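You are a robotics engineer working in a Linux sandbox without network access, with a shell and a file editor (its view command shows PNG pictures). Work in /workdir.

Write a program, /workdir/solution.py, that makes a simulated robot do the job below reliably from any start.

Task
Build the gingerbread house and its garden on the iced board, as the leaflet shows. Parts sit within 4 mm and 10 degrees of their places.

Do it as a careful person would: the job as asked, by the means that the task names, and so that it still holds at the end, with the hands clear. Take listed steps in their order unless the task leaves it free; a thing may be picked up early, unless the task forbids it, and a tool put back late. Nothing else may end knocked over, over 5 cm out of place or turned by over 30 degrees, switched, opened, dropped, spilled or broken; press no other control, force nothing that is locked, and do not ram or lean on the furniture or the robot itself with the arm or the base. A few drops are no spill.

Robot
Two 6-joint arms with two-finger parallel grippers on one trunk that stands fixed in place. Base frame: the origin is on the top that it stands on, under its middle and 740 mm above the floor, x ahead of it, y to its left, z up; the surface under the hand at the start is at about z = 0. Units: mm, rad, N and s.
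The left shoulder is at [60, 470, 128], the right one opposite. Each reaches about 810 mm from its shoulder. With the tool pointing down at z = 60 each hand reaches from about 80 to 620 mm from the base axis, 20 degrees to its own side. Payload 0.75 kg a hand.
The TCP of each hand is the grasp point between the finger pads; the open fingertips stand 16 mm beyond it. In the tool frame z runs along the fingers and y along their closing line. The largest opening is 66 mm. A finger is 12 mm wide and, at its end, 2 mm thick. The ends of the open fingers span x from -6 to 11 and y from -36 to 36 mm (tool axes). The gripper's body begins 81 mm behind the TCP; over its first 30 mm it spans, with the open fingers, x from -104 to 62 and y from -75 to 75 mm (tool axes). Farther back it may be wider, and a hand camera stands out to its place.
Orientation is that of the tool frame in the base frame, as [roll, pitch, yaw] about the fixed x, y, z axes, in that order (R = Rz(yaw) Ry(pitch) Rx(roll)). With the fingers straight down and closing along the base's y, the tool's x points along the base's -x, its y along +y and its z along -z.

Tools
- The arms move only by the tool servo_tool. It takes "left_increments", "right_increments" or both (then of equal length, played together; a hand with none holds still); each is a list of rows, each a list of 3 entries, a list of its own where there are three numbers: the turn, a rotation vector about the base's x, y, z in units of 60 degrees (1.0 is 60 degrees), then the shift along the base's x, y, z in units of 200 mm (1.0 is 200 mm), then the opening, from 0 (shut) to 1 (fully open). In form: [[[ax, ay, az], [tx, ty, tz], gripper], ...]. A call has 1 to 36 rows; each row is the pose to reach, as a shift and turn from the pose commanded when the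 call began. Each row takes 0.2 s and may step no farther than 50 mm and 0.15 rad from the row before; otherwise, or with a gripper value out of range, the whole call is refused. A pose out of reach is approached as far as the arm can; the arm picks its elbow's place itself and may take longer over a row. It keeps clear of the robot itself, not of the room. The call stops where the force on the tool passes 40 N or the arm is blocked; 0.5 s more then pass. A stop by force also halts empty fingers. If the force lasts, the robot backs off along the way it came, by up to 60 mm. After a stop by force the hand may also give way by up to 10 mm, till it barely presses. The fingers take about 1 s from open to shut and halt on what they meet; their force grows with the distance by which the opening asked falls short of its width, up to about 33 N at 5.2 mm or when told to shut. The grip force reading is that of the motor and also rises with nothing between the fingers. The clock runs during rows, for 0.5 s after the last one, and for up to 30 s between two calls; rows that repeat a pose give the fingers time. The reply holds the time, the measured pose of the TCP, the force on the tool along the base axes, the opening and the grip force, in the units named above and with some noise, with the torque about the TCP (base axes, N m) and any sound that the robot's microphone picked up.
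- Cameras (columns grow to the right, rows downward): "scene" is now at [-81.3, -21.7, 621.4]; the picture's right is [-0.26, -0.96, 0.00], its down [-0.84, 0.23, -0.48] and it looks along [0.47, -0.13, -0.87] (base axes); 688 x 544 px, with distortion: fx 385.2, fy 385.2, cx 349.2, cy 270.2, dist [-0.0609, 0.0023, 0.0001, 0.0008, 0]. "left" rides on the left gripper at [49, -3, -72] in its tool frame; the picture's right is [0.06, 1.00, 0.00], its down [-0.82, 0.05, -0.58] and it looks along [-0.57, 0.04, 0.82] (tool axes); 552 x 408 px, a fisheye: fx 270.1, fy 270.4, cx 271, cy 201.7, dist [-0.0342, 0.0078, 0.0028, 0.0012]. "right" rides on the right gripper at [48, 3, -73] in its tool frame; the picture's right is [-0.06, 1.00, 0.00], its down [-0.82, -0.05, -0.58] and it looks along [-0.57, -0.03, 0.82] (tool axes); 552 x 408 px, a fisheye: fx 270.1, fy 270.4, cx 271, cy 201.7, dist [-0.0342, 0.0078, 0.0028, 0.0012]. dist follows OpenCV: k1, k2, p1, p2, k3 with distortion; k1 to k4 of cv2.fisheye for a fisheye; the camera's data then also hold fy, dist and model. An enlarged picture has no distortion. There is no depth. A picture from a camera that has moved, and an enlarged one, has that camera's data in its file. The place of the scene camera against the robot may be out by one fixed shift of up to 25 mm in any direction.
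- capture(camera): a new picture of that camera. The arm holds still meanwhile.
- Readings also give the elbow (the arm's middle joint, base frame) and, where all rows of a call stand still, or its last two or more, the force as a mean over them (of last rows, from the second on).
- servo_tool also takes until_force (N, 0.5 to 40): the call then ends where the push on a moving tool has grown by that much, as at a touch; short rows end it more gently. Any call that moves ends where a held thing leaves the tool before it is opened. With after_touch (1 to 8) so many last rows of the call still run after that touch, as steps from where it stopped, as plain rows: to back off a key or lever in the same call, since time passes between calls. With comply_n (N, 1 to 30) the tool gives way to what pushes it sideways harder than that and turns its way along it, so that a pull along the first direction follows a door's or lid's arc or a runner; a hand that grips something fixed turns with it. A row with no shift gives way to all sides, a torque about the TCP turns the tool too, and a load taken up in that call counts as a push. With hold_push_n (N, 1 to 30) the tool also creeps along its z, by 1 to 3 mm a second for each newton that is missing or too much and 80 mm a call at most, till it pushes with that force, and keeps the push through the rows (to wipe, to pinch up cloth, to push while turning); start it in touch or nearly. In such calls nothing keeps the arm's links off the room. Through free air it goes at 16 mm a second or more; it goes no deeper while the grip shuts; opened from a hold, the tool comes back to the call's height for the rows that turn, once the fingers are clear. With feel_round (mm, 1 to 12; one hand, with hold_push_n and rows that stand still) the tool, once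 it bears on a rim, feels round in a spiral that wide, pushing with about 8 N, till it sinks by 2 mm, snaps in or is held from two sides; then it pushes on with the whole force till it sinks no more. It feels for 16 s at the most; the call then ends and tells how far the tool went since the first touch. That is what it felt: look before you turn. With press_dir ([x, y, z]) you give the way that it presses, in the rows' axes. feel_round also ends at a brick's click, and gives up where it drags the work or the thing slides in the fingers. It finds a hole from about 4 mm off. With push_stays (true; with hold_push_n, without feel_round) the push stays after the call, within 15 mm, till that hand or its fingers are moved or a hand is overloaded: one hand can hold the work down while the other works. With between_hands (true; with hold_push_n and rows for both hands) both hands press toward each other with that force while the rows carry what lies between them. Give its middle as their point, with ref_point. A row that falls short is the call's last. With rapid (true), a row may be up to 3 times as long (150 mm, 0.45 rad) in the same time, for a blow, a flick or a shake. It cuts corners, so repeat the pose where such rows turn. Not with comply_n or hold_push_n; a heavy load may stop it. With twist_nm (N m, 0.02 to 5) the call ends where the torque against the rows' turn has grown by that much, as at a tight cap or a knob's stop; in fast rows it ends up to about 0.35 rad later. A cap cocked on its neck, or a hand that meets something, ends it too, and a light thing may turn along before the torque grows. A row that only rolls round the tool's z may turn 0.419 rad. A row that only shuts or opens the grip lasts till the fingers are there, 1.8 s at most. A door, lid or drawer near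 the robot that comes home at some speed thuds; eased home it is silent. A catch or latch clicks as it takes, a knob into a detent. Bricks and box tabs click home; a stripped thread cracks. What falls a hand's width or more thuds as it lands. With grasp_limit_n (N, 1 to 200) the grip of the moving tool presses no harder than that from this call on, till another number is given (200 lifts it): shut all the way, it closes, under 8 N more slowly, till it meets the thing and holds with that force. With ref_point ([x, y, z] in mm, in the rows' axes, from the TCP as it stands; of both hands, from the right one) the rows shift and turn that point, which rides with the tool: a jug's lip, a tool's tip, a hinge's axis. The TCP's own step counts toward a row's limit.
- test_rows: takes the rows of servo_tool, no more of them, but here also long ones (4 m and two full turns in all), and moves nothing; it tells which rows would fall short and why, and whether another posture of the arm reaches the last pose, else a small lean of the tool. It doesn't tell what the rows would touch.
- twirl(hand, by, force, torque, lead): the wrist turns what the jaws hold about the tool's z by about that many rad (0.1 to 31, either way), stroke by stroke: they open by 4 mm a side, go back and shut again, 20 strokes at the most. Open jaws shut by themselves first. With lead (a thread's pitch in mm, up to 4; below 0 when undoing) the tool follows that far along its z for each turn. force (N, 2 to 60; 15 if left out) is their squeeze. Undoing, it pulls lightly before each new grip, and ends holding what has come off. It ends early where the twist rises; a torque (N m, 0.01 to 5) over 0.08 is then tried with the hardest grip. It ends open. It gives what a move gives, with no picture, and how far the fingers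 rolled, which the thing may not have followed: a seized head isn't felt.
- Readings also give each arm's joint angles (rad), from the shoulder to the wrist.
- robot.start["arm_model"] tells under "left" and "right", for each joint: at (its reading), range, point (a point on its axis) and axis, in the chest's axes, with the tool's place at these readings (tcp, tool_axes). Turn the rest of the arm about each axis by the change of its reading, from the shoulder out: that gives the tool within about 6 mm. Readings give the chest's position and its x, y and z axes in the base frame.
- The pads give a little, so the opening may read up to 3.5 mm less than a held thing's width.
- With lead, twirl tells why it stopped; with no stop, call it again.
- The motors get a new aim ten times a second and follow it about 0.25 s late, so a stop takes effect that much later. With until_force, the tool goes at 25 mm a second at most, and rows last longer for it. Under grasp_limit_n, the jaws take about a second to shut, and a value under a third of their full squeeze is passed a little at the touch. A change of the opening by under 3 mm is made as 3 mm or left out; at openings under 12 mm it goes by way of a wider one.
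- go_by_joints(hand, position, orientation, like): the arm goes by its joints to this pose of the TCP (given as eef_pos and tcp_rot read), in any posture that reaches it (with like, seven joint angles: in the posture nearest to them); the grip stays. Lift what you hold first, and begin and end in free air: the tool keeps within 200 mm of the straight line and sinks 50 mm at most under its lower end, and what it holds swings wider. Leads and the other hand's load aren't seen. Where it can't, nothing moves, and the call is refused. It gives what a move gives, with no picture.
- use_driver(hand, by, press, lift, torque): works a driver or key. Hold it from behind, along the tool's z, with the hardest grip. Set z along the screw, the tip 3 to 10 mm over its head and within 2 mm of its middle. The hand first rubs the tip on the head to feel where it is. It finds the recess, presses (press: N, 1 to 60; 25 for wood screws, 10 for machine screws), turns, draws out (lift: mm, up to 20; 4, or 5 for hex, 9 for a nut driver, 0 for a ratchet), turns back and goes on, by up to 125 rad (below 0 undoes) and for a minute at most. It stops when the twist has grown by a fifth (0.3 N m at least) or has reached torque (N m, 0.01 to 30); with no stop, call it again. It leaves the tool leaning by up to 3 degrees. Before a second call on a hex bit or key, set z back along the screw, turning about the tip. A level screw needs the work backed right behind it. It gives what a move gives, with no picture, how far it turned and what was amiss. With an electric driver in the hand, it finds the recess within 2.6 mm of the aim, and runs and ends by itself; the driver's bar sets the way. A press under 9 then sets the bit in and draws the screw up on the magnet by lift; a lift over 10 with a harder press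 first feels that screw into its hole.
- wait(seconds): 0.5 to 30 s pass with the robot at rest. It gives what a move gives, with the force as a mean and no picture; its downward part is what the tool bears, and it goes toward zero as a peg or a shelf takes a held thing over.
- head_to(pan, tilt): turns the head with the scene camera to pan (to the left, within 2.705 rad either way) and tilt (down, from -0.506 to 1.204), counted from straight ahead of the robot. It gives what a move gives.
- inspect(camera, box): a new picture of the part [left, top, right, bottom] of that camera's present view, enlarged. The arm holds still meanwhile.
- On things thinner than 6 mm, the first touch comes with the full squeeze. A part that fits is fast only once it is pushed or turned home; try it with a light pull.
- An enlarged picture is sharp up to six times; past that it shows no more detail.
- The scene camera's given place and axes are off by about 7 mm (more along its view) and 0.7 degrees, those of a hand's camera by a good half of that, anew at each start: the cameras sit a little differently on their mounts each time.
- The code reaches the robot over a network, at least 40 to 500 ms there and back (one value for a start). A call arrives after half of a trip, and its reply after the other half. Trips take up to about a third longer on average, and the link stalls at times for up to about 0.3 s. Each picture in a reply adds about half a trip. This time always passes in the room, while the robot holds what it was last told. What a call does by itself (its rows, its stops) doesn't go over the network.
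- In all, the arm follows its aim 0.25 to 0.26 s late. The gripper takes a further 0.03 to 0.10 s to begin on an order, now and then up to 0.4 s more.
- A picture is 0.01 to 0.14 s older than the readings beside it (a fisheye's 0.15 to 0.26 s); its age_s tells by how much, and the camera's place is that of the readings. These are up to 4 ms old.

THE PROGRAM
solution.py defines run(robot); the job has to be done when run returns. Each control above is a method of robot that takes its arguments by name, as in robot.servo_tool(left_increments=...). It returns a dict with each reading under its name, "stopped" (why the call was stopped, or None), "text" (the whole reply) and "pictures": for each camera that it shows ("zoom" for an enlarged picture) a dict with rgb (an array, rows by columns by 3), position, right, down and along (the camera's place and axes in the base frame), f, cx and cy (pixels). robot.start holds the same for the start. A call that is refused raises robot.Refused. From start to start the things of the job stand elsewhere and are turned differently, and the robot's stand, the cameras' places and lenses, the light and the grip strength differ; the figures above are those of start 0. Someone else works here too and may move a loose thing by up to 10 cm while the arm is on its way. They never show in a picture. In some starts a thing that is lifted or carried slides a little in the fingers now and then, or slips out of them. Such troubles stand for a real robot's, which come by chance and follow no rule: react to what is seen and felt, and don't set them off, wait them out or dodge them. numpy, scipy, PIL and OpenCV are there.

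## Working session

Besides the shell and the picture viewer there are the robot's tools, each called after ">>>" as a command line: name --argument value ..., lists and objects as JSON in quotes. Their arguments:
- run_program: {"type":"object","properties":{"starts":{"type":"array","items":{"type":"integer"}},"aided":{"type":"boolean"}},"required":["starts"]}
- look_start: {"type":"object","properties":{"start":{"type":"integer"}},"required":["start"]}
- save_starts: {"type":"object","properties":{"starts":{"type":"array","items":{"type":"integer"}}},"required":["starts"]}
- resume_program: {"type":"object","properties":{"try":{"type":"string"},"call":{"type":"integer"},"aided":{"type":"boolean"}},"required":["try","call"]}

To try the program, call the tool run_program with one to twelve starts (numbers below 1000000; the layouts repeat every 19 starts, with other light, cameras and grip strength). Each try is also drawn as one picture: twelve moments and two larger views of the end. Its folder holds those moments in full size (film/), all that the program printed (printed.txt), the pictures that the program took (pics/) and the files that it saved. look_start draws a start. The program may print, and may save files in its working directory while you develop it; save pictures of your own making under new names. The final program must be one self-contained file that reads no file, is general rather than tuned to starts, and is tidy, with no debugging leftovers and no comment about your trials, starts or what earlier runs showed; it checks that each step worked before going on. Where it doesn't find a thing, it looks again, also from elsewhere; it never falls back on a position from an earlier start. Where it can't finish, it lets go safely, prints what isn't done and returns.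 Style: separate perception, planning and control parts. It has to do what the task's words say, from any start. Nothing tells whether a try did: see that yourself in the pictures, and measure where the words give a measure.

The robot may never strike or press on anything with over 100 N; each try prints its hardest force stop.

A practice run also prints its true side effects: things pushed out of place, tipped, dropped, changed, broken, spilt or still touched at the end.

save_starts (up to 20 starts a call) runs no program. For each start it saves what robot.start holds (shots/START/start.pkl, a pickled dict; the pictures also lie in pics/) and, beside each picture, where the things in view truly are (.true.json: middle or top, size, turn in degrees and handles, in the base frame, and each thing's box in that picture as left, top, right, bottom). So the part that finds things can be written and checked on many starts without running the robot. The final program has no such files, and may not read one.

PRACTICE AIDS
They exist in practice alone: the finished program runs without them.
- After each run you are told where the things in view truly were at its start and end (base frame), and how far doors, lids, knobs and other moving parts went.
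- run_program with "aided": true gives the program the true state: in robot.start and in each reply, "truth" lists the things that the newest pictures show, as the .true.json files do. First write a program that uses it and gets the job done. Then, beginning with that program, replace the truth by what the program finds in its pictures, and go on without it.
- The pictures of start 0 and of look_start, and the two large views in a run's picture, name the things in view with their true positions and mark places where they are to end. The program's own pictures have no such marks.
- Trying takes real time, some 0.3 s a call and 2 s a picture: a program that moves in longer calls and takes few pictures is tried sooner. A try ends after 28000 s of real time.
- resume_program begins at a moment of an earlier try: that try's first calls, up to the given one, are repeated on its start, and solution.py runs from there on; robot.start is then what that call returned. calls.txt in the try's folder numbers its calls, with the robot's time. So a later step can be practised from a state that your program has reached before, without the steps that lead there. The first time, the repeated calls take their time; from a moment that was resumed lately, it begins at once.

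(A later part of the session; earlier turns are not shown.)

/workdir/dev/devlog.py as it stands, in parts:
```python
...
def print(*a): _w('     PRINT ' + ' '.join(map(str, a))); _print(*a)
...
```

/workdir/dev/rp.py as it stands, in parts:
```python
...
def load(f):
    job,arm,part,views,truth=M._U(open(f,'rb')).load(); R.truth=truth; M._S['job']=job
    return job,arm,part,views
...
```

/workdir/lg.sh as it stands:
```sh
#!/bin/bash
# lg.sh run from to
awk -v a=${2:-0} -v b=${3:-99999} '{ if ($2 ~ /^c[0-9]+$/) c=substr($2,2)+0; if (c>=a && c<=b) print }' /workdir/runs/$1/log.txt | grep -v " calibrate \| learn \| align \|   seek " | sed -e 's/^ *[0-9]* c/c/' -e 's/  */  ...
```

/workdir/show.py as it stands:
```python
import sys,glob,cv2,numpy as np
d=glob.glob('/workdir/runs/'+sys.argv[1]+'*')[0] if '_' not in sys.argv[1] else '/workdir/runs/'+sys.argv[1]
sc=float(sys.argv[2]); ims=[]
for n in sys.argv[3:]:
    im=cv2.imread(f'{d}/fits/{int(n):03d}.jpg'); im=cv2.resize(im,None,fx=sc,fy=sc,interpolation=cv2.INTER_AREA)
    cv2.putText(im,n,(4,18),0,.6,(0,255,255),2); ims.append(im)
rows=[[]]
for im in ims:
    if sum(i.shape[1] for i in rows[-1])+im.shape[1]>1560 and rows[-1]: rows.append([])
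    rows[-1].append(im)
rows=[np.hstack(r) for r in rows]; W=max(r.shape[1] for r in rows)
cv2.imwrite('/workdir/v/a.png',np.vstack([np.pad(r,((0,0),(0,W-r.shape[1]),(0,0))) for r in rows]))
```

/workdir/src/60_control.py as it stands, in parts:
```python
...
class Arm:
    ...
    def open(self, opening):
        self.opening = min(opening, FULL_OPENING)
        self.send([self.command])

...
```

>>> run_program --starts '[21,28,22,24,33,37,20,25,27,29]' --aided true

```text
start 21: the program ran to its end; ended at 1262 s after 706 calls; force stops 0; side effects: none; picture: runs/019_start21/film.png
truly, at the start (base frame, mm): iced cake board middle [194.0, -145.0, 11.0], turned -93.0 degrees; window gable middle [463.0, 84.0, 62.0], turned -84.0 degrees; door gable middle [422.0, 79.0, 62.0], turned -84.0 degrees; gingerbread wall middle [338.0, 70.0, 40.0], turned -84.0 degrees; gingerbread wall middle [380.0, 75.0, 40.0], turned -84.0 degrees; gingerbread roof middle [413.0, 237.0, 10.0], turned -5.0 degrees; gingerbread roof middle [78.0, 129.0, 10.0], turned -86.0 degrees; gingerbread chimney middle [293.0, 258.0, 20.0], turned -70.0 degrees; gingerbread tree middle [459.0, -352.0, 50.0], turned -96.0 degrees; gingerbread tree middle [501.0, -356.0, 50.0], turned -96.0 degrees; gingerbread man middle [418.0, -347.0, 44.0], turned -96.0 degrees; sugar snowman middle [436.0, -206.0, 24.0], turned 97.0 degrees; gingerbread fence middle [334.0, -338.0, 29.0], turned -96.0 degrees; gingerbread fence middle [376.0, -343.0, 29.0], turned -96.0 degrees; red gumdrop middle [182.0, -319.0, 9.0], turned -10.0 degrees; red gumdrop middle [422.0, -58.0, 9.0], turned -92.0 degrees
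truly, at the end (base frame, mm): iced cake board middle [291.0, -150.0, 11.0], turned -93.0 degrees; window gable middle [385.0, -155.0, 66.0], turned -93.0 degrees; door gable middle [298.0, -150.0, 66.0], turned -93.0 degrees; gingerbread wall middle [344.0, -109.0, 44.0], turned 177.0 degrees; gingerbread wall middle [340.0, -195.0, 44.0], turned 178.0 degrees; gingerbread roof middle [342.0, -113.0, 98.0], turned -93.0 degrees; gingerbread roof middle [339.0, -192.0, 98.0], turned 87.0 degrees; gingerbread chimney middle [342.0, -153.0, 135.0], turned 87.0 degrees; gingerbread tree middle [346.0, -53.0, 54.0], turned 87.0 degrees; gingerbread tree middle [336.0, -253.0, 54.0], turned -93.0 degrees; gingerbread man middle [253.0, -61.0, 48.0], turned -93.0 degrees; sugar snowman middle [246.0, -236.0, 38.0], turned 15.0 degrees; gingerbread fence middle [193.0, -233.0, 33.0], turned -93.0 degrees; gingerbread fence middle [202.0, -57.0, 33.0], turned 87.0 degrees; red gumdrop middle [266.0, -123.0, 23.0], turned -155.0 degrees; red gumdrop middle [263.0, -175.0, 23.0], turned 103.0 degrees
board: the snowman isn't where it was
The house and its garden are built.
real 1898 s, robot calls 1760 s, cpu 120 s

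start 28: the program ran to its end; ended at 1293 s after 720 calls; force stops 0; side effects: none; picture: runs/019_start28/film.png
truly, at the start (base frame, mm): iced cake board middle [209.0, -47.0, 11.0], turned -91.0 degrees; window gable middle [493.0, 217.0, 62.0], turned -97.0 degrees; door gable middle [451.0, 222.0, 62.0], turned -97.0 degrees; gingerbread wall middle [368.0, 232.0, 40.0], turned -97.0 degrees; gingerbread wall middle [409.0, 227.0, 40.0], turned -97.0 degrees; gingerbread roof middle [240.0, 159.0, 10.0], turned -101.0 degrees; gingerbread roof middle [255.0, 323.0, 10.0], turned -114.0 degrees; gingerbread chimney middle [449.0, 370.0, 20.0], turned -7.0 degrees; gingerbread tree middle [460.0, -235.0, 50.0], turned -90.0 degrees; gingerbread tree middle [502.0, -235.0, 50.0], turned -90.0 degrees; gingerbread man middle [418.0, -235.0, 44.0], turned -90.0 degrees; sugar snowman middle [432.0, -24.0, 24.0], turned 88.0 degrees; gingerbread fence middle [334.0, -235.0, 29.0], turned -90.0 degrees; gingerbread fence middle [376.0, -235.0, 29.0], turned -90.0 degrees; red gumdrop middle [354.0, 26.0, 9.0], turned -7.0 degrees; red gumdrop middle [287.0, -302.0, 9.0], turned -14.0 degrees
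truly, at the end (base frame, mm): iced cake board middle [324.0, -47.0, 11.0], turned -90.0 degrees; window gable middle [417.0, -49.0, 66.0], turned 90.0 degrees; door gable middle [331.0, -49.0, 66.0], turned 89.0 degrees; gingerbread wall middle [375.0, -5.0, 44.0], turned 0.0 degrees; gingerbread wall middle [374.0, -92.0, 44.0], turned 179.0 degrees; gingerbread roof middle [374.0, -88.0, 98.0], turned 90.0 degrees; gingerbread roof middle [374.0, -9.0, 98.0], turned -90.0 degrees; gingerbread chimney middle [372.0, -49.0, 135.0], turned -90.0 degrees; gingerbread tree middle [375.0, 54.0, 54.0], turned -90.0 degrees; gingerbread tree middle [373.0, -148.0, 54.0], turned -91.0 degrees; gingerbread man middle [282.0, 40.0, 48.0], turned -90.0 degrees; sugar snowman middle [282.0, -136.0, 38.0], turned 0.0 degrees; gingerbread fence middle [231.0, 42.0, 33.0], turned -90.0 degrees; gingerbread fence middle [231.0, -134.0, 33.0], turned -90.0 degrees; red gumdrop middle [298.0, -72.0, 23.0], turned -18.0 degrees; red gumdrop middle [298.0, -22.0, 23.0], turned -166.0 degrees
chimney: the chimney didn't go home
The house and its garden are built.
real 1959 s, robot calls 1811 s, cpu 128 s

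start 22: the program ran to its end; ended at 1021 s after 658 calls; force stops 0; side effects: none; picture: runs/019_start22/film.png
truly, at the start (base frame, mm): iced cake board middle [391.0, -45.0, 11.0], turned -89.0 degrees; window gable middle [491.0, 224.0, 62.0], turned -97.0 degrees; door gable middle [449.0, 230.0, 62.0], turned -97.0 degrees; gingerbread wall middle [366.0, 240.0, 40.0], turned -97.0 degrees; gingerbread wall middle [407.0, 235.0, 40.0], turned -97.0 degrees; gingerbread roof middle [376.0, 380.0, 10.0], turned 107.0 degrees; gingerbread roof middle [199.0, 347.0, 10.0], turned 160.0 degrees; gingerbread chimney middle [591.0, 287.0, 20.0], turned -115.0 degrees; gingerbread tree middle [462.0, -269.0, 50.0], turned -89.0 degrees; gingerbread tree middle [504.0, -268.0, 50.0], turned -89.0 degrees; gingerbread man middle [420.0, -270.0, 44.0], turned -89.0 degrees; sugar snowman middle [219.0, -222.0, 24.0], turned -90.0 degrees; gingerbread fence middle [336.0, -271.0, 29.0], turned -89.0 degrees; gingerbread fence middle [378.0, -271.0, 29.0], turned -89.0 degrees; red gumdrop middle [153.0, -86.0, 9.0], turned 67.0 degrees; red gumdrop middle [200.0, -392.0, 9.0], turned 78.0 degrees
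truly, at the end (base frame, mm): iced cake board middle [391.0, -44.0, 11.0], turned -89.0 degrees; window gable middle [485.0, -44.0, 66.0], turned -89.0 degrees; door gable middle [397.0, -45.0, 66.0], turned 91.0 degrees; gingerbread wall middle [441.0, -1.0, 44.0], turned -180.0 degrees; gingerbread wall middle [442.0, -87.0, 44.0], turned 1.0 degrees; gingerbread roof middle [440.0, -5.0, 98.0], turned 91.0 degrees; gingerbread roof middle [440.0, -84.0, 98.0], turned -89.0 degrees; gingerbread chimney middle [440.0, -45.0, 135.0], turned 91.0 degrees; gingerbread tree middle [442.0, -145.0, 54.0], turned -90.0 degrees; gingerbread tree middle [439.0, 57.0, 54.0], turned -89.0 degrees; gingerbread man middle [349.0, 42.0, 48.0], turned 90.0 degrees; sugar snowman middle [350.0, -133.0, 38.0], turned 175.0 degrees; gingerbread fence middle [298.0, -133.0, 33.0], turned -89.0 degrees; gingerbread fence middle [296.0, 42.0, 33.0], turned 91.0 degrees; red gumdrop middle [364.0, -20.0, 23.0], turned -28.0 degrees; red gumdrop middle [365.0, -71.0, 23.0], turned -153.0 degrees
right roof: the roof isn't where it was
The house and its garden are built.
real 1631 s, robot calls 1489 s, cpu 115 s

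start 24: the program ran to its end; ended at 1136 s after 661 calls; force stops 0; side effects: none; picture: runs/019_start24/film.png
truly, at the start (base frame, mm): iced cake board middle [391.0, -83.0, 11.0], turned -87.0 degrees; window gable middle [488.0, 159.0, 62.0], turned -82.0 degrees; door gable middle [446.0, 153.0, 62.0], turned -82.0 degrees; gingerbread wall middle [363.0, 141.0, 40.0], turned -82.0 degrees; gingerbread wall middle [404.0, 147.0, 40.0], turned -82.0 degrees; gingerbread roof middle [150.0, 84.0, 10.0], turned -174.0 degrees; gingerbread roof middle [381.0, 317.0, 10.0], turned 14.0 degrees; gingerbread chimney middle [275.0, 141.0, 20.0], turned 140.0 degrees; gingerbread tree middle [431.0, -287.0, 50.0], turned -92.0 degrees; gingerbread tree middle [473.0, -289.0, 50.0], turned -92.0 degrees; gingerbread man middle [390.0, -285.0, 44.0], turned -92.0 degrees; sugar snowman middle [308.0, -381.0, 24.0], turned -6.0 degrees; gingerbread fence middle [306.0, -282.0, 29.0], turned -92.0 degrees; gingerbread fence middle [348.0, -283.0, 29.0], turned -92.0 degrees; red gumdrop middle [199.0, -24.0, 9.0], turned 21.0 degrees; red gumdrop middle [226.0, -74.0, 9.0], turned -62.0 degrees
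truly, at the end (base frame, mm): iced cake board middle [391.0, -84.0, 11.0], turned -87.0 degrees; window gable middle [484.0, -79.0, 66.0], turned -87.0 degrees; door gable middle [398.0, -83.0, 66.0], turned -87.0 degrees; gingerbread wall middle [439.0, -37.0, 44.0], turned 3.0 degrees; gingerbread wall middle [442.0, -124.0, 44.0], turned -177.0 degrees; gingerbread roof middle [437.0, -42.0, 98.0], turned 92.0 degrees; gingerbread roof middle [442.0, -121.0, 98.0], turned -88.0 degrees; gingerbread chimney middle [442.0, -81.0, 135.0], turned -88.0 degrees; gingerbread tree middle [445.0, -182.0, 54.0], turned -87.0 degrees; gingerbread tree middle [435.0, 19.0, 54.0], turned -87.0 degrees; gingerbread man middle [345.0, 3.0, 48.0], turned -87.0 degrees; sugar snowman middle [354.0, -173.0, 38.0], turned -85.0 degrees; gingerbread fence middle [292.0, -1.0, 33.0], turned 93.0 degrees; gingerbread fence middle [302.0, -176.0, 33.0], turned -87.0 degrees; red gumdrop middle [365.0, -111.0, 23.0], turned -86.0 degrees; red gumdrop middle [363.0, -59.0, 23.0], turned 94.0 degrees
left roof: the roof isn't where it was
The house and its garden are built.
real 1767 s, robot calls 1629 s, cpu 116 s

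start 33: the program ran to its end; ended at 991 s after 645 calls; force stops 0; side effects: none; picture: runs/019_start33/film.png
truly, at the start (base frame, mm): iced cake board middle [313.0, -98.0, 11.0], turned -87.0 degrees; window gable middle [452.0, 149.0, 62.0], turned -84.0 degrees; door gable middle [410.0, 145.0, 62.0], turned -84.0 degrees; gingerbread wall middle [327.0, 136.0, 40.0], turned -84.0 degrees; gingerbread wall middle [368.0, 140.0, 40.0], turned -84.0 degrees; gingerbread roof middle [205.0, 157.0, 10.0], turned 109.0 degrees; gingerbread roof middle [199.0, 306.0, 10.0], turned -177.0 degrees; gingerbread chimney middle [345.0, 245.0, 20.0], turned -146.0 degrees; gingerbread tree middle [410.0, -285.0, 50.0], turned -90.0 degrees; gingerbread tree middle [452.0, -285.0, 50.0], turned -90.0 degrees; gingerbread man middle [368.0, -285.0, 44.0], turned -90.0 degrees; sugar snowman middle [220.0, -350.0, 24.0], turned 44.0 degrees; gingerbread fence middle [284.0, -285.0, 29.0], turned -90.0 degrees; gingerbread fence middle [326.0, -285.0, 29.0], turned -90.0 degrees; red gumdrop middle [109.0, -21.0, 9.0], turned -95.0 degrees; red gumdrop middle [501.0, -329.0, 9.0], turned 136.0 degrees
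truly, at the end (base frame, mm): iced cake board middle [313.0, -98.0, 11.0], turned -87.0 degrees; window gable middle [406.0, -93.0, 66.0], turned -87.0 degrees; door gable middle [319.0, -98.0, 66.0], turned -87.0 degrees; gingerbread wall middle [362.0, -53.0, 44.0], turned -178.0 degrees; gingerbread wall middle [366.0, -139.0, 44.0], turned -177.0 degrees; gingerbread roof middle [360.0, -56.0, 98.0], turned 93.0 degrees; gingerbread roof middle [364.0, -135.0, 98.0], turned 93.0 degrees; gingerbread chimney middle [362.0, -96.0, 135.0], turned 93.0 degrees; gingerbread tree middle [359.0, 6.0, 54.0], turned 93.0 degrees; gingerbread tree middle [368.0, -197.0, 54.0], turned -88.0 degrees; gingerbread man middle [267.0, -11.0, 48.0], turned -87.0 degrees; sugar snowman middle [276.0, -188.0, 38.0], turned 175.0 degrees; gingerbread fence middle [214.0, -14.0, 33.0], turned 93.0 degrees; gingerbread fence middle [224.0, -190.0, 33.0], turned 93.0 degrees; red gumdrop middle [287.0, -126.0, 23.0], turned 122.0 degrees; red gumdrop middle [285.0, -73.0, 23.0], turned 47.0 degrees
right roof: the left arm was stopped: stopped in row 9 (left hand): the held thing left the tool; the commanded pose is now the measured one
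left tree: the tree didn't go home
The house and its garden are built.
real 1610 s, robot calls 1470 s, cpu 114 s

start 37: the program ran to its end; ended at 1431 s after 971 calls; force stops 0; side effects: none; picture: runs/019_start37/film.png
truly, at the start (base frame, mm): iced cake board middle [364.0, -38.0, 11.0], turned -90.0 degrees; window gable middle [468.0, 225.0, 62.0], turned -87.0 degrees; door gable middle [426.0, 223.0, 62.0], turned -87.0 degrees; gingerbread wall middle [342.0, 219.0, 40.0], turned -87.0 degrees; gingerbread wall middle [384.0, 221.0, 40.0], turned -87.0 degrees; gingerbread roof middle [94.0, 118.0, 10.0], turned 172.0 degrees; gingerbread roof middle [262.0, 359.0, 10.0], turned -116.0 degrees; gingerbread chimney middle [556.0, 262.0, 20.0], turned -13.0 degrees; gingerbread tree middle [439.0, -243.0, 50.0], turned -91.0 degrees; gingerbread tree middle [481.0, -243.0, 50.0], turned -91.0 degrees; gingerbread man middle [397.0, -242.0, 44.0], turned -91.0 degrees; sugar snowman middle [129.0, -270.0, 24.0], turned 116.0 degrees; gingerbread fence middle [313.0, -240.0, 29.0], turned -91.0 degrees; gingerbread fence middle [355.0, -241.0, 29.0], turned -91.0 degrees; red gumdrop middle [200.0, -42.0, 9.0], turned 23.0 degrees; red gumdrop middle [208.0, -181.0, 9.0], turned -113.0 degrees
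truly, at the end (base frame, mm): iced cake board middle [364.0, -38.0, 11.0], turned -90.0 degrees; window gable middle [474.0, -39.0, 64.0], turned -90.0 degrees; door gable middle [355.0, -38.0, 64.0], turned -90.0 degrees; gingerbread wall middle [414.0, -5.0, 44.0], turned 0.0 degrees; gingerbread wall middle [415.0, -81.0, 44.0], turned 0.0 degrees; gingerbread roof middle [94.0, 118.0, 10.0], turned 172.0 degrees; gingerbread roof middle [406.0, 7.0, 80.0], turned -64.0 degrees; gingerbread chimney middle [556.0, 262.0, 20.0], turned -13.0 degrees; gingerbread tree middle [439.0, -243.0, 50.0], turned -91.0 degrees; gingerbread tree middle [481.0, -243.0, 50.0], turned -91.0 degrees; gingerbread man middle [397.0, -242.0, 44.0], turned -91.0 degrees; sugar snowman middle [129.0, -270.0, 24.0], turned 116.0 degrees; gingerbread fence middle [313.0, -240.0, 29.0], turned -91.0 degrees; gingerbread fence middle [355.0, -241.0, 29.0], turned -91.0 degrees; red gumdrop middle [200.0, -42.0, 9.0], turned 23.0 degrees; red gumdrop middle [208.0, -181.0, 9.0], turned -113.0 degrees
left wall: the wall didn't go home
left roof: the roof didn't stay
door gable: no door gable is to be seen
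door gable: no door gable is to be seen
door gable: no door gable is to be seen
door gable: no door gable is to be seen
door gable: no door gable is to be seen
door gable: no door gable is to be seen
door gable: no door gable is to be seen
door gable: no door gable is to be seen
door gable: no door gable is to be seen
Not done: door gable, right roof, chimney, left tree, right tree, snowman, man, left red gumdrop, right red gumdrop, left yellow gumdrop, right yellow gumdrop, left green gumdrop, right green gumdrop, left fence, right fence
real 2531 s, robot calls 2121 s, cpu 383 s

start 20: the program ran to its end; ended at 1271 s after 640 calls; force stops 0; side effects: none; picture: runs/019_start20/film.png
truly, at the start (base frame, mm): iced cake board middle [398.0, -47.0, 11.0], turned -90.0 degrees; window gable middle [483.0, 204.0, 62.0], turned -78.0 degrees; door gable middle [442.0, 195.0, 62.0], turned -78.0 degrees; gingerbread wall middle [360.0, 177.0, 40.0], turned -78.0 degrees; gingerbread wall middle [401.0, 186.0, 40.0], turned -78.0 degrees; gingerbread roof middle [191.0, -132.0, 10.0], turned 154.0 degrees; gingerbread roof middle [181.0, 314.0, 10.0], turned -61.0 degrees; gingerbread chimney middle [121.0, 200.0, 20.0], turned -14.0 degrees; gingerbread tree middle [433.0, -241.0, 50.0], turned -88.0 degrees; gingerbread tree middle [475.0, -240.0, 50.0], turned -88.0 degrees; gingerbread man middle [391.0, -243.0, 44.0], turned -88.0 degrees; sugar snowman middle [266.0, -324.0, 24.0], turned -36.0 degrees; gingerbread fence middle [307.0, -245.0, 29.0], turned -88.0 degrees; gingerbread fence middle [349.0, -244.0, 29.0], turned -88.0 degrees; red gumdrop middle [138.0, -349.0, 9.0], turned -56.0 degrees; red gumdrop middle [214.0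, 50.0, 9.0], turned 180.0 degrees
truly, at the end (base frame, mm): iced cake board middle [399.0, -47.0, 11.0], turned -90.0 degrees; window gable middle [492.0, -47.0, 66.0], turned -90.0 degrees; door gable middle [405.0, -46.0, 66.0], turned -90.0 degrees; gingerbread wall middle [449.0, -4.0, 44.0], turned 180.0 degrees; gingerbread wall middle [449.0, -91.0, 44.0], turned 0.0 degrees; gingerbread roof middle [447.0, -86.0, 98.0], turned -90.0 degrees; gingerbread roof middle [449.0, -7.0, 98.0], turned -90.0 degrees; gingerbread chimney middle [449.0, -47.0, 135.0], turned 90.0 degrees; gingerbread tree middle [448.0, -148.0, 54.0], turned -90.0 degrees; gingerbread tree middle [448.0, 54.0, 54.0], turned -89.0 degrees; gingerbread man middle [357.0, 42.0, 48.0], turned 90.0 degrees; sugar snowman middle [357.0, -134.0, 38.0], turned -127.0 degrees; gingerbread fence middle [304.0, -135.0, 33.0], turned -90.0 degrees; gingerbread fence middle [304.0, 41.0, 33.0], turned 90.0 degrees; red gumdrop middle [373.0, -73.0, 23.0], turned 97.0 degrees; red gumdrop middle [372.0, -22.0, 23.0], turned 29.0 degrees
man: the man didn't go home
The house and its garden are built.
real 1840 s, robot calls 1704 s, cpu 111 s

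start 25: the program ran to its end; ended at 1003 s after 633 calls; force stops 0; side effects: none; picture: runs/019_start25/film.png
truly, at the start (base frame, mm): iced cake board middle [376.0, -37.0, 11.0], turned -86.0 degrees; window gable middle [452.0, 223.0, 62.0], turned -101.0 degrees; door gable middle [411.0, 231.0, 62.0], turned -101.0 degrees; gingerbread wall middle [329.0, 246.0, 40.0], turned -101.0 degrees; gingerbread wall middle [370.0, 238.0, 40.0], turned -101.0 degrees; gingerbread roof middle [125.0, 68.0, 10.0], turned 96.0 degrees; gingerbread roof middle [222.0, 318.0, 10.0], turned -15.0 degrees; gingerbread chimney middle [478.0, 357.0, 20.0], turned 60.0 degrees; gingerbread tree middle [460.0, -235.0, 50.0], turned -90.0 degrees; gingerbread tree middle [502.0, -235.0, 50.0], turned -90.0 degrees; gingerbread man middle [418.0, -235.0, 44.0], turned -90.0 degrees; sugar snowman middle [154.0, -144.0, 24.0], turned -167.0 degrees; gingerbread fence middle [334.0, -235.0, 29.0], turned -90.0 degrees; gingerbread fence middle [376.0, -235.0, 29.0], turned -90.0 degrees; red gumdrop middle [134.0, -317.0, 9.0], turned -133.0 degrees; red gumdrop middle [213.0, -107.0, 9.0], turned -100.0 degrees
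truly, at the end (base frame, mm): iced cake board middle [376.0, -36.0, 11.0], turned -86.0 degrees; window gable middle [470.0, -30.0, 66.0], turned 94.0 degrees; door gable middle [383.0, -37.0, 66.0], turned 94.0 degrees; gingerbread wall middle [425.0, 11.0, 44.0], turned -176.0 degrees; gingerbread wall middle [428.0, -76.0, 44.0], turned -176.0 degrees; gingerbread roof middle [427.0, -73.0, 98.0], turned -85.0 degrees; gingerbread roof middle [423.0, 6.0, 98.0], turned -85.0 degrees; gingerbread chimney middle [426.0, -33.0, 135.0], turned -85.0 degrees; gingerbread tree middle [418.0, 68.0, 54.0], turned -86.0 degrees; gingerbread tree middle [433.0, -134.0, 54.0], turned -87.0 degrees; gingerbread man middle [329.0, 48.0, 48.0], turned 94.0 degrees; sugar snowman middle [341.0, -127.0, 38.0], turned 33.0 degrees; gingerbread fence middle [288.0, -132.0, 33.0], turned -86.0 degrees; gingerbread fence middle [276.0, 44.0, 33.0], turned -86.0 degrees; red gumdrop middle [347.0, -12.0, 23.0], turned 59.0 degrees; red gumdrop middle [351.0, -64.0, 23.0], turned 60.0 degrees
The house and its garden are built.
real 1633 s, robot calls 1502 s, cpu 110 s

start 27: the program ran to its end; ended at 1180 s after 622 calls; force stops 0; side effects: none; picture: runs/019_start27/film.png
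truly, at the start (base frame, mm): iced cake board middle [368.0, -37.0, 11.0], turned -92.0 degrees; window gable middle [484.0, 223.0, 62.0], turned -82.0 degrees; door gable middle [442.0, 217.0, 62.0], turned -82.0 degrees; gingerbread wall middle [359.0, 206.0, 40.0], turned -82.0 degrees; gingerbread wall middle [401.0, 212.0, 40.0], turned -82.0 degrees; gingerbread roof middle [241.0, 166.0, 10.0], turned -79.0 degrees; gingerbread roof middle [199.0, 359.0, 10.0], turned 155.0 degrees; gingerbread chimney middle [391.0, 369.0, 20.0], turned 159.0 degrees; gingerbread tree middle [395.0, -242.0, 50.0], turned -90.0 degrees; gingerbread tree middle [437.0, -242.0, 50.0], turned -90.0 degrees; gingerbread man middle [353.0, -242.0, 44.0], turned -90.0 degrees; sugar snowman middle [399.0, -379.0, 24.0], turned 116.0 degrees; gingerbread fence middle [269.0, -242.0, 29.0], turned -90.0 degrees; gingerbread fence middle [311.0, -242.0, 29.0], turned -90.0 degrees; red gumdrop middle [207.0, 59.0, 9.0], turned -149.0 degrees; red gumdrop middle [178.0, -113.0, 9.0], turned 76.0 degrees
truly, at the end (base frame, mm): iced cake board middle [368.0, -37.0, 11.0], turned -92.0 degrees; window gable middle [463.0, -39.0, 66.0], turned -92.0 degrees; door gable middle [375.0, -37.0, 66.0], turned -92.0 degrees; gingerbread wall middle [420.0, 5.0, 44.0], turned -2.0 degrees; gingerbread wall middle [418.0, -82.0, 44.0], turned -2.0 degrees; gingerbread roof middle [415.0, -77.0, 98.0], turned 88.0 degrees; gingerbread roof middle [420.0, 2.0, 98.0], turned 88.0 degrees; gingerbread chimney middle [419.0, -38.0, 135.0], turned -92.0 degrees; gingerbread tree middle [415.0, -139.0, 54.0], turned -92.0 degrees; gingerbread tree middle [422.0, 63.0, 54.0], turned -92.0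 degrees; gingerbread man middle [329.0, 54.0, 48.0], turned 88.0 degrees; sugar snowman middle [325.0, -123.0, 38.0], turned -107.0 degrees; gingerbread fence middle [278.0, 54.0, 33.0], turned -92.0 degrees; gingerbread fence middle [272.0, -121.0, 33.0], turned -92.0 degrees; red gumdrop middle [342.0, -10.0, 23.0], turned 119.0 degrees; red gumdrop middle [342.0, -61.0, 23.0], turned -111.0 degrees
right yellow gumdrop: the yellow gumdrop isn't where it was
The house and its garden are built.
real 1730 s, robot calls 1599 s, cpu 113 s

start 29: the program ran to its end; ended at 645 s after 373 calls; force stops 0; side effects: none; picture: runs/019_start29/film.png
truly, at the start (base frame, mm): iced cake board middle [405.0, -33.0, 11.0], turned -89.0 degrees; window gable middle [444.0, 201.0, 62.0], turned -88.0 degrees; door gable middle [402.0, 200.0, 62.0], turned -88.0 degrees; gingerbread wall middle [318.0, 198.0, 40.0], turned -88.0 degrees; gingerbread wall middle [360.0, 199.0, 40.0], turned -88.0 degrees; gingerbread roof middle [175.0, -23.0, 10.0], turned -157.0 degrees; gingerbread roof middle [115.0, 238.0, 10.0], turned -139.0 degrees; gingerbread chimney middle [240.0, 185.0, 20.0], turned -139.0 degrees; gingerbread tree middle [429.0, -246.0, 50.0], turned -89.0 degrees; gingerbread tree middle [471.0, -245.0, 50.0], turned -89.0 degrees; gingerbread man middle [387.0, -246.0, 44.0], turned -89.0 degrees; sugar snowman middle [205.0, -391.0, 24.0], turned 111.0 degrees; gingerbread fence middle [303.0, -247.0, 29.0], turned -89.0 degrees; gingerbread fence middle [345.0, -247.0, 29.0], turned -89.0 degrees; red gumdrop middle [354.0, -376.0, 9.0], turned 85.0 degrees; red gumdrop middle [259.0, -195.0, 9.0], turned -81.0 degrees
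truly, at the end (base frame, mm): iced cake board middle [405.0, -33.0, 11.0], turned -89.0 degrees; window gable middle [498.0, -32.0, 66.0], turned -89.0 degrees; door gable middle [411.0, -32.0, 66.0], turned -89.0 degrees; gingerbread wall middle [455.0, 12.0, 44.0], turned 1.0 degrees; gingerbread wall middle [455.0, -76.0, 44.0], turned -180.0 degrees; gingerbread roof middle [456.0, -72.0, 98.0], turned -90.0 degrees; gingerbread roof middle [453.0, 7.0, 98.0], turned 90.0 degrees; gingerbread chimney middle [231.0, -5.0, 20.0], turned 179.0 degrees; gingerbread tree middle [429.0, -246.0, 50.0], turned -89.0 degrees; gingerbread tree middle [471.0, -245.0, 50.0], turned -89.0 degrees; gingerbread man middle [387.0, -246.0, 44.0], turned -89.0 degrees; sugar snowman middle [205.0, -391.0, 24.0], turned 111.0 degrees; gingerbread fence middle [303.0, -247.0, 29.0], turned -89.0 degrees; gingerbread fence middle [345.0, -247.0, 29.0], turned -89.0 degrees; red gumdrop middle [354.0, -376.0, 9.0], turned 85.0 degrees; red gumdrop middle [259.0, -195.0, 9.0], turned -81.0 degrees
chimney: the board isn't where it was
chimney: the board isn't where it was
chimney: the board isn't where it was
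chimney: the board isn't where it was
chimney: the board isn't where it was
chimney: the board isn't where it was
chimney: the board isn't where it was
chimney: the board isn't where it was
chimney: the board isn't where it was
chimney: the board isn't where it was
Not done: chimney, left tree, right tree, snowman, man, left red gumdrop, right red gumdrop, left yellow gumdrop, right yellow gumdrop, left green gumdrop, right green gumdrop, left fence, right fence
real 1054 s, robot calls 934 s, cpu 94 s
```

```bash
cd /workdir; ./lg.sh 019_start37 60 200 175 | grep -v " board \|step\|settle" | head -75
```

```text
c89 examine chimney [330. -523.] 0.74 0.10 #39 14/141
c90 examine chimney [414. -623.] 0.70 0.00 #40 0/134
c91 examine chimney [251. -483.] 0.59 0.00 #41 0/147
c92 examine chimney [428. 547.] 0.53 0.02 #42 2/119
c92 plan window gable left seat 0.29 [-9.1 -0. 91.8 3. 0. 0.8] 35
c93 confirm window gable True [-0.1 0.6 -0.1 0.4 0. 0.] #43 342/362
c96 locate window gable True [0.3 -1.4 0. -0.5 -0. -0.1] corr [-0.1 -0.2 0.1 0. -0. 0.] #44 143/143 ERR [-0.9 -3. -0.9] tilt 0/0
c98 gripped window gable 6.00 6.80 [-0.5 0.2 0.8 -0.1 0.1 -0.2]
c103 locate window gable True [-0.2 0.7 -0. 0.4 -0.2 -0.] corr [0.3 0.3 0.2 0.3 -0.2 -0.] #46 127/129 | 474/485 10/10 47/51 ERR [-1. 0.2 -1.1] tilt 1/0
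c107 locate window gable True [0.3 0.4 0.2 0.4 -0.2 0.3] corr [0.3 0.2 0.1 0.3 -0.2 -0.] #48 112/115 | 462/467 7/9 48/49 ERR [-0.7 0.1 -0.5] tilt 0/1
c110 lowered window gable [-0.7 0.4 1.7 -0. 0.2 0.1]
c111 lowered window gable [0.3 0.4 1.8 0.1 -0. -0.]
c116 locate window gable True [0.3 0. 0.2 0.6 -0. -0.] corr [0.1 0.3 0.2 0.1 -0.2 -0.] #50 191/192 | 483/491 22/24 35/37 ERR [-1.2 0.1 -0.9] tilt 0/0
c116 placed window gable [0.3 0. 0.2 0.6 -0. -0.]
c118 agreement window gable 0.88 inf
c119 confirm window gable True [-0. 0.1 -0. 0.1 0. 0.] #51 489/498
c120 examine chimney [545. 266.] 0.97 0.97 #52 116/120
c120 plan wall left seat 0.03 [-5.2 -0. 45.3 3.1 0. 0.3] 40
c121 confirm wall True [0.2 -0.1 0. -0.1 -0. -0.1] #53 150/156
c124 locate wall True [-0.1 -0.4 0.1 0.5 0. 0.1] corr [-0.1 -0. 0.6 -0. 0. 0.] #54 129/138 ERR [0.2 -2.6 -1.1] tilt 0/0
c126 gripped wall 6.00 6.80 [1. -0.6 1.7 -0.1 0. 0.3]
c132 locate wall True [0.4 -0.2 -0.9 -0.2 0.6 0.] corr [-2.2 0. 1.3 0.1 -0. -0.] #56 108/125 | 13/13 0/0 1/1 ERR [-3.3 0.8 3.5] tilt 1/1
c136 locate wall True [0.2 0. -0.1 0. -0.3 0.] corr [0.3 -0.3 0.2 0.2 -0. -0.] #58 105/121 | 0/0 0/0 0/0 ERR [-1.8 0.7 4.9] tilt 0/2
c138 lowered wall [0.8 1.1 1.5 0.1 0. 0.1]
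c139 lowered wall [1.3 0.4 5.6 -0.2 -0.1 0.4]
 PRINT left wall: the wall didn't go home
c147 locate wall True [1.7 0. -14. 0.1 -0.4 0.] corr [-0. 0.8 0.6 -0.1 0.1 -0.1] #59 67/70 | 232/269 81/88 39/41 ERR [0. -1. -1.2] tilt 46/46
c147 plan wall left seat 1.49 [-6.1 0.1 58.8 -3.1 0. -0.3] 40
c151 locate wall True [0.7 0. -0.1 -0. 0. -0.] corr [-0.5 -0.2 0.4 0.1 -0. -0.] #61 119/131 | 23/26 0/0 0/0 ERR [-2. 0.2 1.] tilt 1/1
c155 locate wall True [1. 0. -1.3 0. -0.4 -0.] corr [0. -0.1 0.2 0.1 -0. 0.] #63 122/124 | 6/8 0/0 0/0 ERR [-0.4 1. -0.2] tilt 0/2
c158 lowered wall [-0.9 0.8 -2.6 0.2 0. 0.2]
c159 lowered wall [0.4 0.7 0.3 0.1 -0.2 0.2]
c164 locate wall True [-0.3 0.8 0.1 0.1 -0. 0.1] corr [-0.1 -0.2 0.4 0.2 -0.1 -0.] #65 169/169 | 45/53 0/0 2/2 ERR [-0.5 0.5 -1.1] tilt 0/0
c164 placed wall [-0.3 0.8 0.1 0.1 -0. 0.1]
c166 agreement wall 0.74 inf
c167 confirm wall True [0.5 0.2 0.1 0. 0. 0.2] #66 66/70
c167 plan wall left seat 1.18 [-32.7 -0. 53. 3. 0. 1.1] 30
c168 confirm wall True [0.1 0.2 0. -0.3 -0.1 -0.2] #67 154/168
c171 locate wall True [0.2 -0.2 0.1 1.3 0. 0.] corr [-0.4 0.1 0.4 -0. -0. -0.] #68 133/175 ERR [-0.2 -2.6 -1.] tilt 1/0
c173 gripped wall 5.60 6.80 [0. -0.6 0.6 0. 0.2 -0.1]
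c179 locate wall True [0.5 -0. 0.4 0.1 0.2 0.] corr [-0.3 -0.2 0.1 0.1 -0. -0.1] #70 83/101 | 0/0 0/0 0/0 ERR [-0.3 0.5 -0.4] tilt 0/0
c183 locate wall True [0.2 0. -0.1 0.1 0. 0.1] corr [0. -0.3 -0.1 -0. -0.1 0.] #72 60/71 | 0/0 0/0 0/0 ERR [0.2 0.2 -0.2] tilt 0/0
c185 lowered wall [0.3 1.3 -0.1 0.3 0. 0.1]
c186 lowered wall [1.3 0.2 0.6 -0. -0.4 0.]
c191 locate wall True [0.6 0.4 -0. 0.2 0.1 -0.1] corr [-0.1 -0.5 -0. 0.2 0. -0.] #74 116/127 | 0/0 0/0 0/0 ERR [-0. 0. -1.2] tilt 0/0
c191 placed wall [0.6 0.4 -0. 0.2 0.1 -0.1]
c193 agreement wall 0.70 inf
c194 confirm wall True [0.4 -0.3 0. -0.3 0. -0.1] #75 116/135
c194 plan door gable left seat 0.12 [-7.3 -0. 93.2 3.1 0. 0.5] 40
c195 confirm door gable True [0.2 0.8 0. 0.3 0.1 -0.1] #76 357/367
c198 locate door gable True [0.4 -1.3 0. -0.4 0. -0.1] corr [-0.1 -0.2 0.1 0. -0. 0.] #77 120/124 ERR [-0.1 -2.7 -0.9] tilt 0/0
c200 gripped door gable 5.60 6.80 [-1. 0.6 0.5 0. 0.1 -0.1]
```

View /workdir/runs/019_start37/film.png

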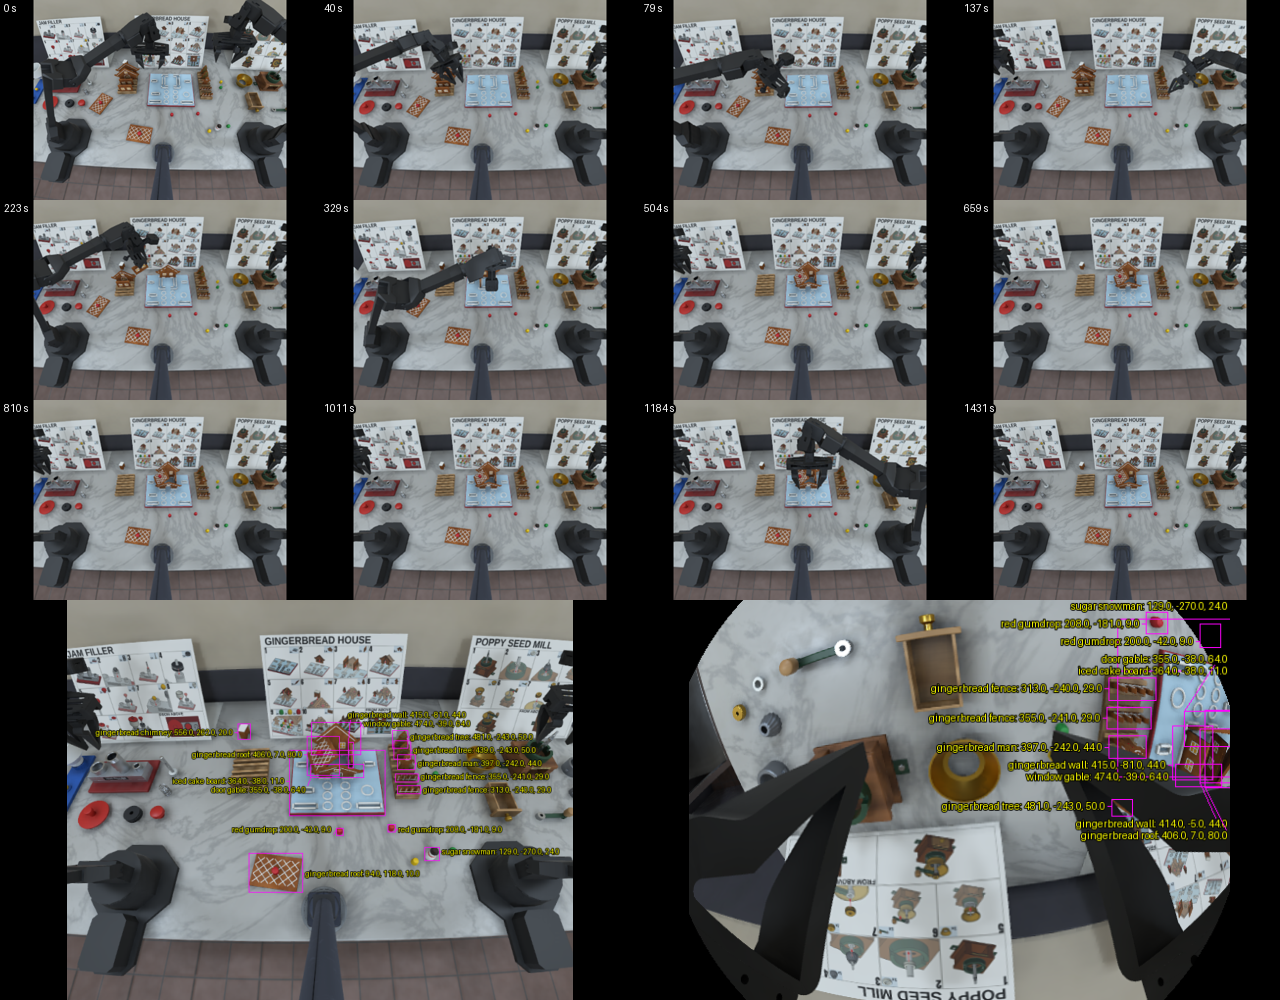

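```bash
cd /workdir; ./lg.sh 019_start37 200 262 185 | grep -v "step" | head -42; python show.py 019_start37 0.6 88 90 92 > /dev/null
```

```text
c200 gripped door gable 5.60 6.80 [-1. 0.6 0.5 0. 0.1 -0.1]
c205 board [0. -0. -0.1 -0. 0. 0.] corr [-0.6 -0.1 0.4 0.1 -0.2 -0.1] #78 341/365 | 541/660
c205 locate door gable True [-0.4 0.4 -0. 0.3 -0.2 -0.] corr [-0.5 -0.3 0.7 0.3 -0.2 -0.] #79 105/106 | 335/348 0/0 44/45 ERR [0.1 0.5 -1.9] tilt 0/0
c209 board [0.2 -0.2 0.1 0. -0. 0.] corr [-0.1 0.2 0.4 0.1 -0.1 -0.1] #80 321/384 | 428/488
c209 locate door gable True [-0.1 0.1 0.1 0.1 -0.1 -0.] corr [-0. 0.3 0.4 0.2 -0.2 -0.] #81 109/113 | 330/344 0/0 27/32 ERR [-0.2 0.3 -0.7] tilt 0/1
c210 settle left [-0.1 -0.1 -1.1 -0.1 0.1 -0.1]
c211 lowered door gable [-0.9 0.8 -3.4 0.1 0.2 0.1]
c212 lowered door gable [-0.4 1.2 -0.4 0.1 0. 0.1]
c217 board [-0. -0. 0.1 -0. 0. -0.] corr [-0.5 0.2 0.3 0.1 -0.1 -0.1] #82 397/429 | 472/548
c217 locate door gable True [0.1 1.2 0. 0.4 0. 0.1] corr [-0.1 0.3 0.2 0.1 -0.2 -0.] #83 126/127 | 347/361 5/5 46/46 ERR [0.1 0.4 -1.] tilt 0/0
c217 placed door gable [0.1 1.2 0. 0.4 0. 0.1]
c219 agreement door gable 0.84 inf
c220 confirm door gable True [-0. 0.2 0. 0.2 -0. 0.] #84 343/355
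c220 plan roof left seat 0.13 [-2.5 0. 25.9 0. 2.7 0.] 30
c221 confirm roof True [0. 0.1 0. -0. 0. 0.] #85 880/895
c224 locate roof True [-0.6 0.8 0. -0. 0. -0.] corr [-0.2 -0.1 0.3 -0. -0.2 0.] #86 525/565 ERR [-2.8 3.3 0.] tilt 0/0
c225 settle left [0.7 0. -0.5 0.5 0. -0.2]
c226 gripped roof 16.60 18 [0.8 1.2 0.7 0.1 -0.1 0.3]
c231 board [-0.2 0.2 0. -0. -0. -0.] corr [-0.5 -0.3 0.5 0.1 -0.1 -0.] #87 268/334 | 268/398
c231 locate roof True [1.7 0.3 -1.5 0.9 -0.8 1.1] corr [-0.1 -3.8 1.3 -0.2 -0.1 -0.] #88 540/642 | 597/640 5/5 9/20 ERR [2.8 -2.7 -2.3] tilt 39/40
c235 board [0.1 -0.5 0.1 0.1 0. -0.] corr [-0.2 0.3 0.5 0.1 -0.1 0.] #89 265/291 | 270/374
c235 locate roof True [-0.2 -0. 0.2 0.2 0.2 0.2] corr [0.3 -1.6 0.3 -0.4 -0.2 0.] #90 517/632 | 516/586 1/2 6/34 ERR [2.1 -1.2 -0.7] tilt 40/41
c236 settle left [1.1 0.9 -0.6 0.3 -0.2 0.2]
c237 lowered roof [-1. -1.7 -0.7 -0.3 0.3 -0.2]
c238 lowered roof [-0.2 -0.1 0.2 -0.2 0.1 -0.1]
c243 board [-0.1 -0. 0. 0. 0. -0.] corr [-0.2 0.1 0.5 0.1 -0.1 0.] #91 259/363 | 297/411
c243 locate roof False [-0.5 -1.6 0.3 1.8 0.1 -0.] corr [-0. -0.1 0.4 0.1 -0.2 0.] #92 78/811 | 62/757 4/4 46/56 ERR [-16.2 -9.6 10.6] tilt 40/37
 PRINT left roof: the roof didn't stay
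c245 agreement door gable 0.54 0.84
c246 confirm door gable False [0.8 -5. 0. 0.3 0. -8.5] #93 43/226
c246 agreement roof 0.71 inf
c247 confirm roof False [-2.7 0.6 -1.7 -1.8 3.7 3.9] #94 238/826
c248 examine door gable [263. -480.] 0.78 0.01 #95 2/399
c249 examine door gable [413. -586.] 0.80 0.05 #96 20/368
c250 examine door gable [405. -469.] 0.61 0.05 #97 22/402
c251 examine door gable [364. -10.] 0.64 0.35 #98 9/26
c253 examine door gable [403. -630.] 0.83 0.07 #99 31/417
c254 examine door gable [284. -525.] 0.80 0.01 #100 4/426
c255 examine door gable [448. -517.] 0.62 0.11 #101 45/421
c259 examine door gable [419. -409.] 0.69 0.02 #102 5/204
c260 examine door gable [550. 464.] 0.51 0.06 #103 22/367
c262 examine door gable [410. -669.] 0.77 0.10 #104 9/92
```

View /workdir/v/a.png

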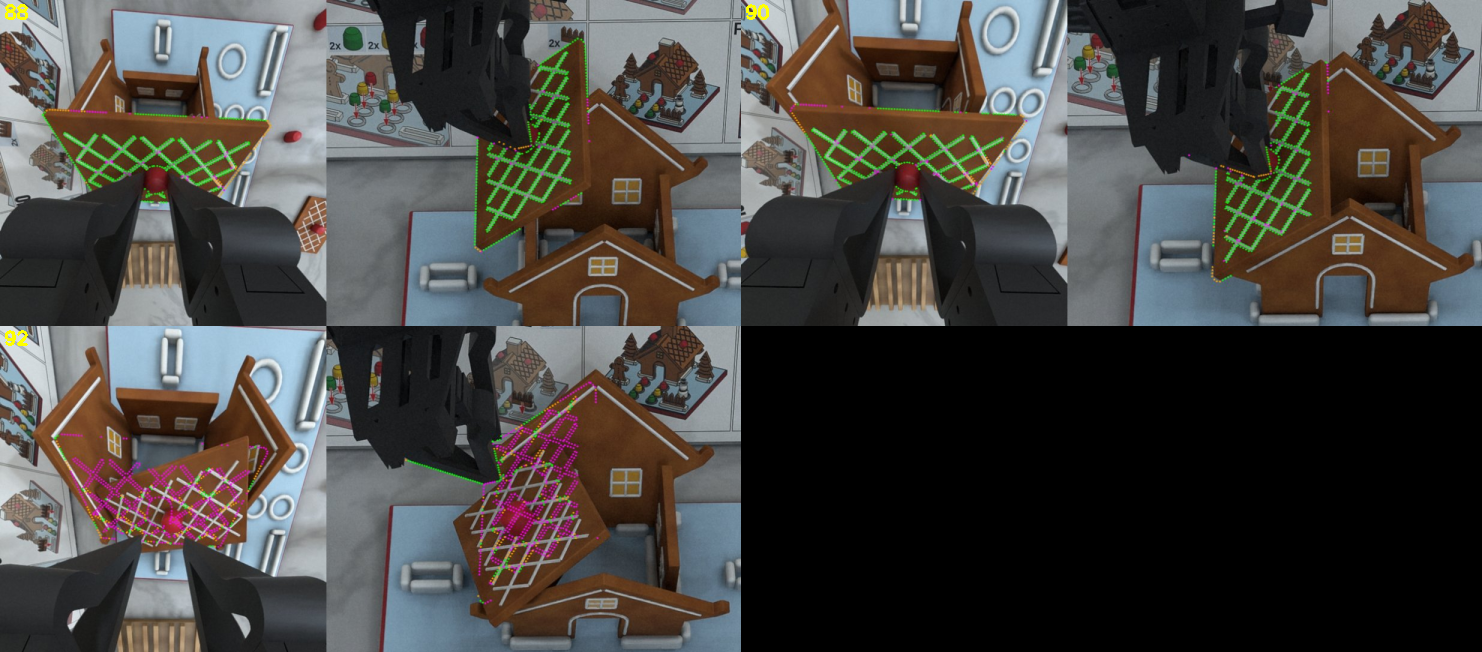

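```bash
cd /workdir; cat > dev/tr.py <<'E'
"""truth history: tr.py run name from to  (prints changes)"""
import sys,pickle,numpy as np
f=open(f'/workdir/runs/{sys.argv[1]}/truth.pkl','rb'); a,b=int(sys.argv[3]),int(sys.argv[4]); seen={}
while True:
    try: n,T=pickle.load(f)
    except EOFError: break
    for t in T:
        if any(k in t['name'] for k in sys.argv[2].split(',')):
            v=np.r_[t['centre'],t['tilt']]; old=seen.setdefault(t['name'],[])
            if not any(np.abs(v-o).max()<1.5 for o in old):
                old.append(v)
                if a<=n<=b: print(n,t['name'],t['centre'],'yaw',t['yaw'],'tilt',t['tilt'])
E
python dev/tr.py 019_start37 gable,wall 100 250; python show.py 019_start37 0.6 57 58 63 65 74 81 83 > /dev/null
```

```text
100 window gable [455.0, -37.0, 95.0] yaw -90.0 tilt 0
104 window gable [457.0, -37.0, 72.0] yaw -90.0 tilt 0
108 window gable [458.0, -38.0, 75.0] yaw -90.0 tilt 1
111 window gable [458.0, -39.0, 68.0] yaw -90.0 tilt 1
112 window gable [457.0, -39.0, 66.0] yaw -90.0 tilt 0
127 gingerbread wall [343.0, 218.0, 60.0] yaw -87.0 tilt 0
128 gingerbread wall [397.0, 106.0, 162.0] yaw 118.0 tilt 15
129 gingerbread wall [401.0, 21.0, 150.0] yaw 0.0 tilt 1
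133 gingerbread wall [412.0, 6.0, 51.0] yaw 0.0 tilt 2
137 gingerbread wall [415.0, 6.0, 49.0] yaw 0.0 tilt 2
138 gingerbread wall [416.0, 6.0, 44.0] yaw 0.0 tilt 0
140 gingerbread wall [415.0, 5.0, 52.0] yaw 0.0 tilt 1
141 gingerbread wall [373.0, 419.0, 255.0] yaw 137.0 tilt 10
142 gingerbread wall [289.0, 481.0, 243.0] yaw -180.0 tilt 10
144 gingerbread wall [305.0, -10.0, 210.0] yaw 150.0 tilt 46
148 gingerbread wall [403.0, 19.0, 134.0] yaw 0.0 tilt 1
152 gingerbread wall [411.0, 5.0, 54.0] yaw 0.0 tilt 2
156 gingerbread wall [414.0, 6.0, 54.0] yaw 0.0 tilt 1
157 window gable [461.0, -39.0, 66.0] yaw -91.0 tilt 4
157 gingerbread wall [416.0, 4.0, 58.0] yaw 0.0 tilt 2
158 window gable [473.0, -39.0, 65.0] yaw -90.0 tilt 18
158 gingerbread wall [414.0, 6.0, 45.0] yaw 0.0 tilt 1
174 gingerbread wall [387.0, 219.0, 60.0] yaw -87.0 tilt 1
175 gingerbread wall [411.0, 135.0, 147.0] yaw 140.0 tilt 52
176 gingerbread wall [396.0, -39.0, 195.0] yaw 0.0 tilt 0
180 gingerbread wall [410.0, -81.0, 56.0] yaw 0.0 tilt 0
181 gingerbread wall [410.0, -80.0, 54.0] yaw 0.0 tilt 0
184 gingerbread wall [415.0, -81.0, 56.0] yaw 0.0 tilt 0
185 gingerbread wall [414.0, -81.0, 47.0] yaw 0.0 tilt 0
186 gingerbread wall [415.0, -82.0, 44.0] yaw 0.0 tilt 0
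201 door gable [426.0, 223.0, 82.0] yaw -87.0 tilt 0
202 door gable [361.0, -32.0, 177.0] yaw -89.0 tilt 0
206 door gable [363.0, -38.0, 79.0] yaw -90.0 tilt 1
210 door gable [371.0, -38.0, 78.0] yaw -90.0 tilt 1
211 door gable [371.0, -38.0, 67.0] yaw -90.0 tilt 1
239 door gable [355.0, -38.0, 64.0] yaw -90.0 tilt 19
239 gingerbread wall [414.0, -4.0, 44.0] yaw 0.0 tilt 21
```

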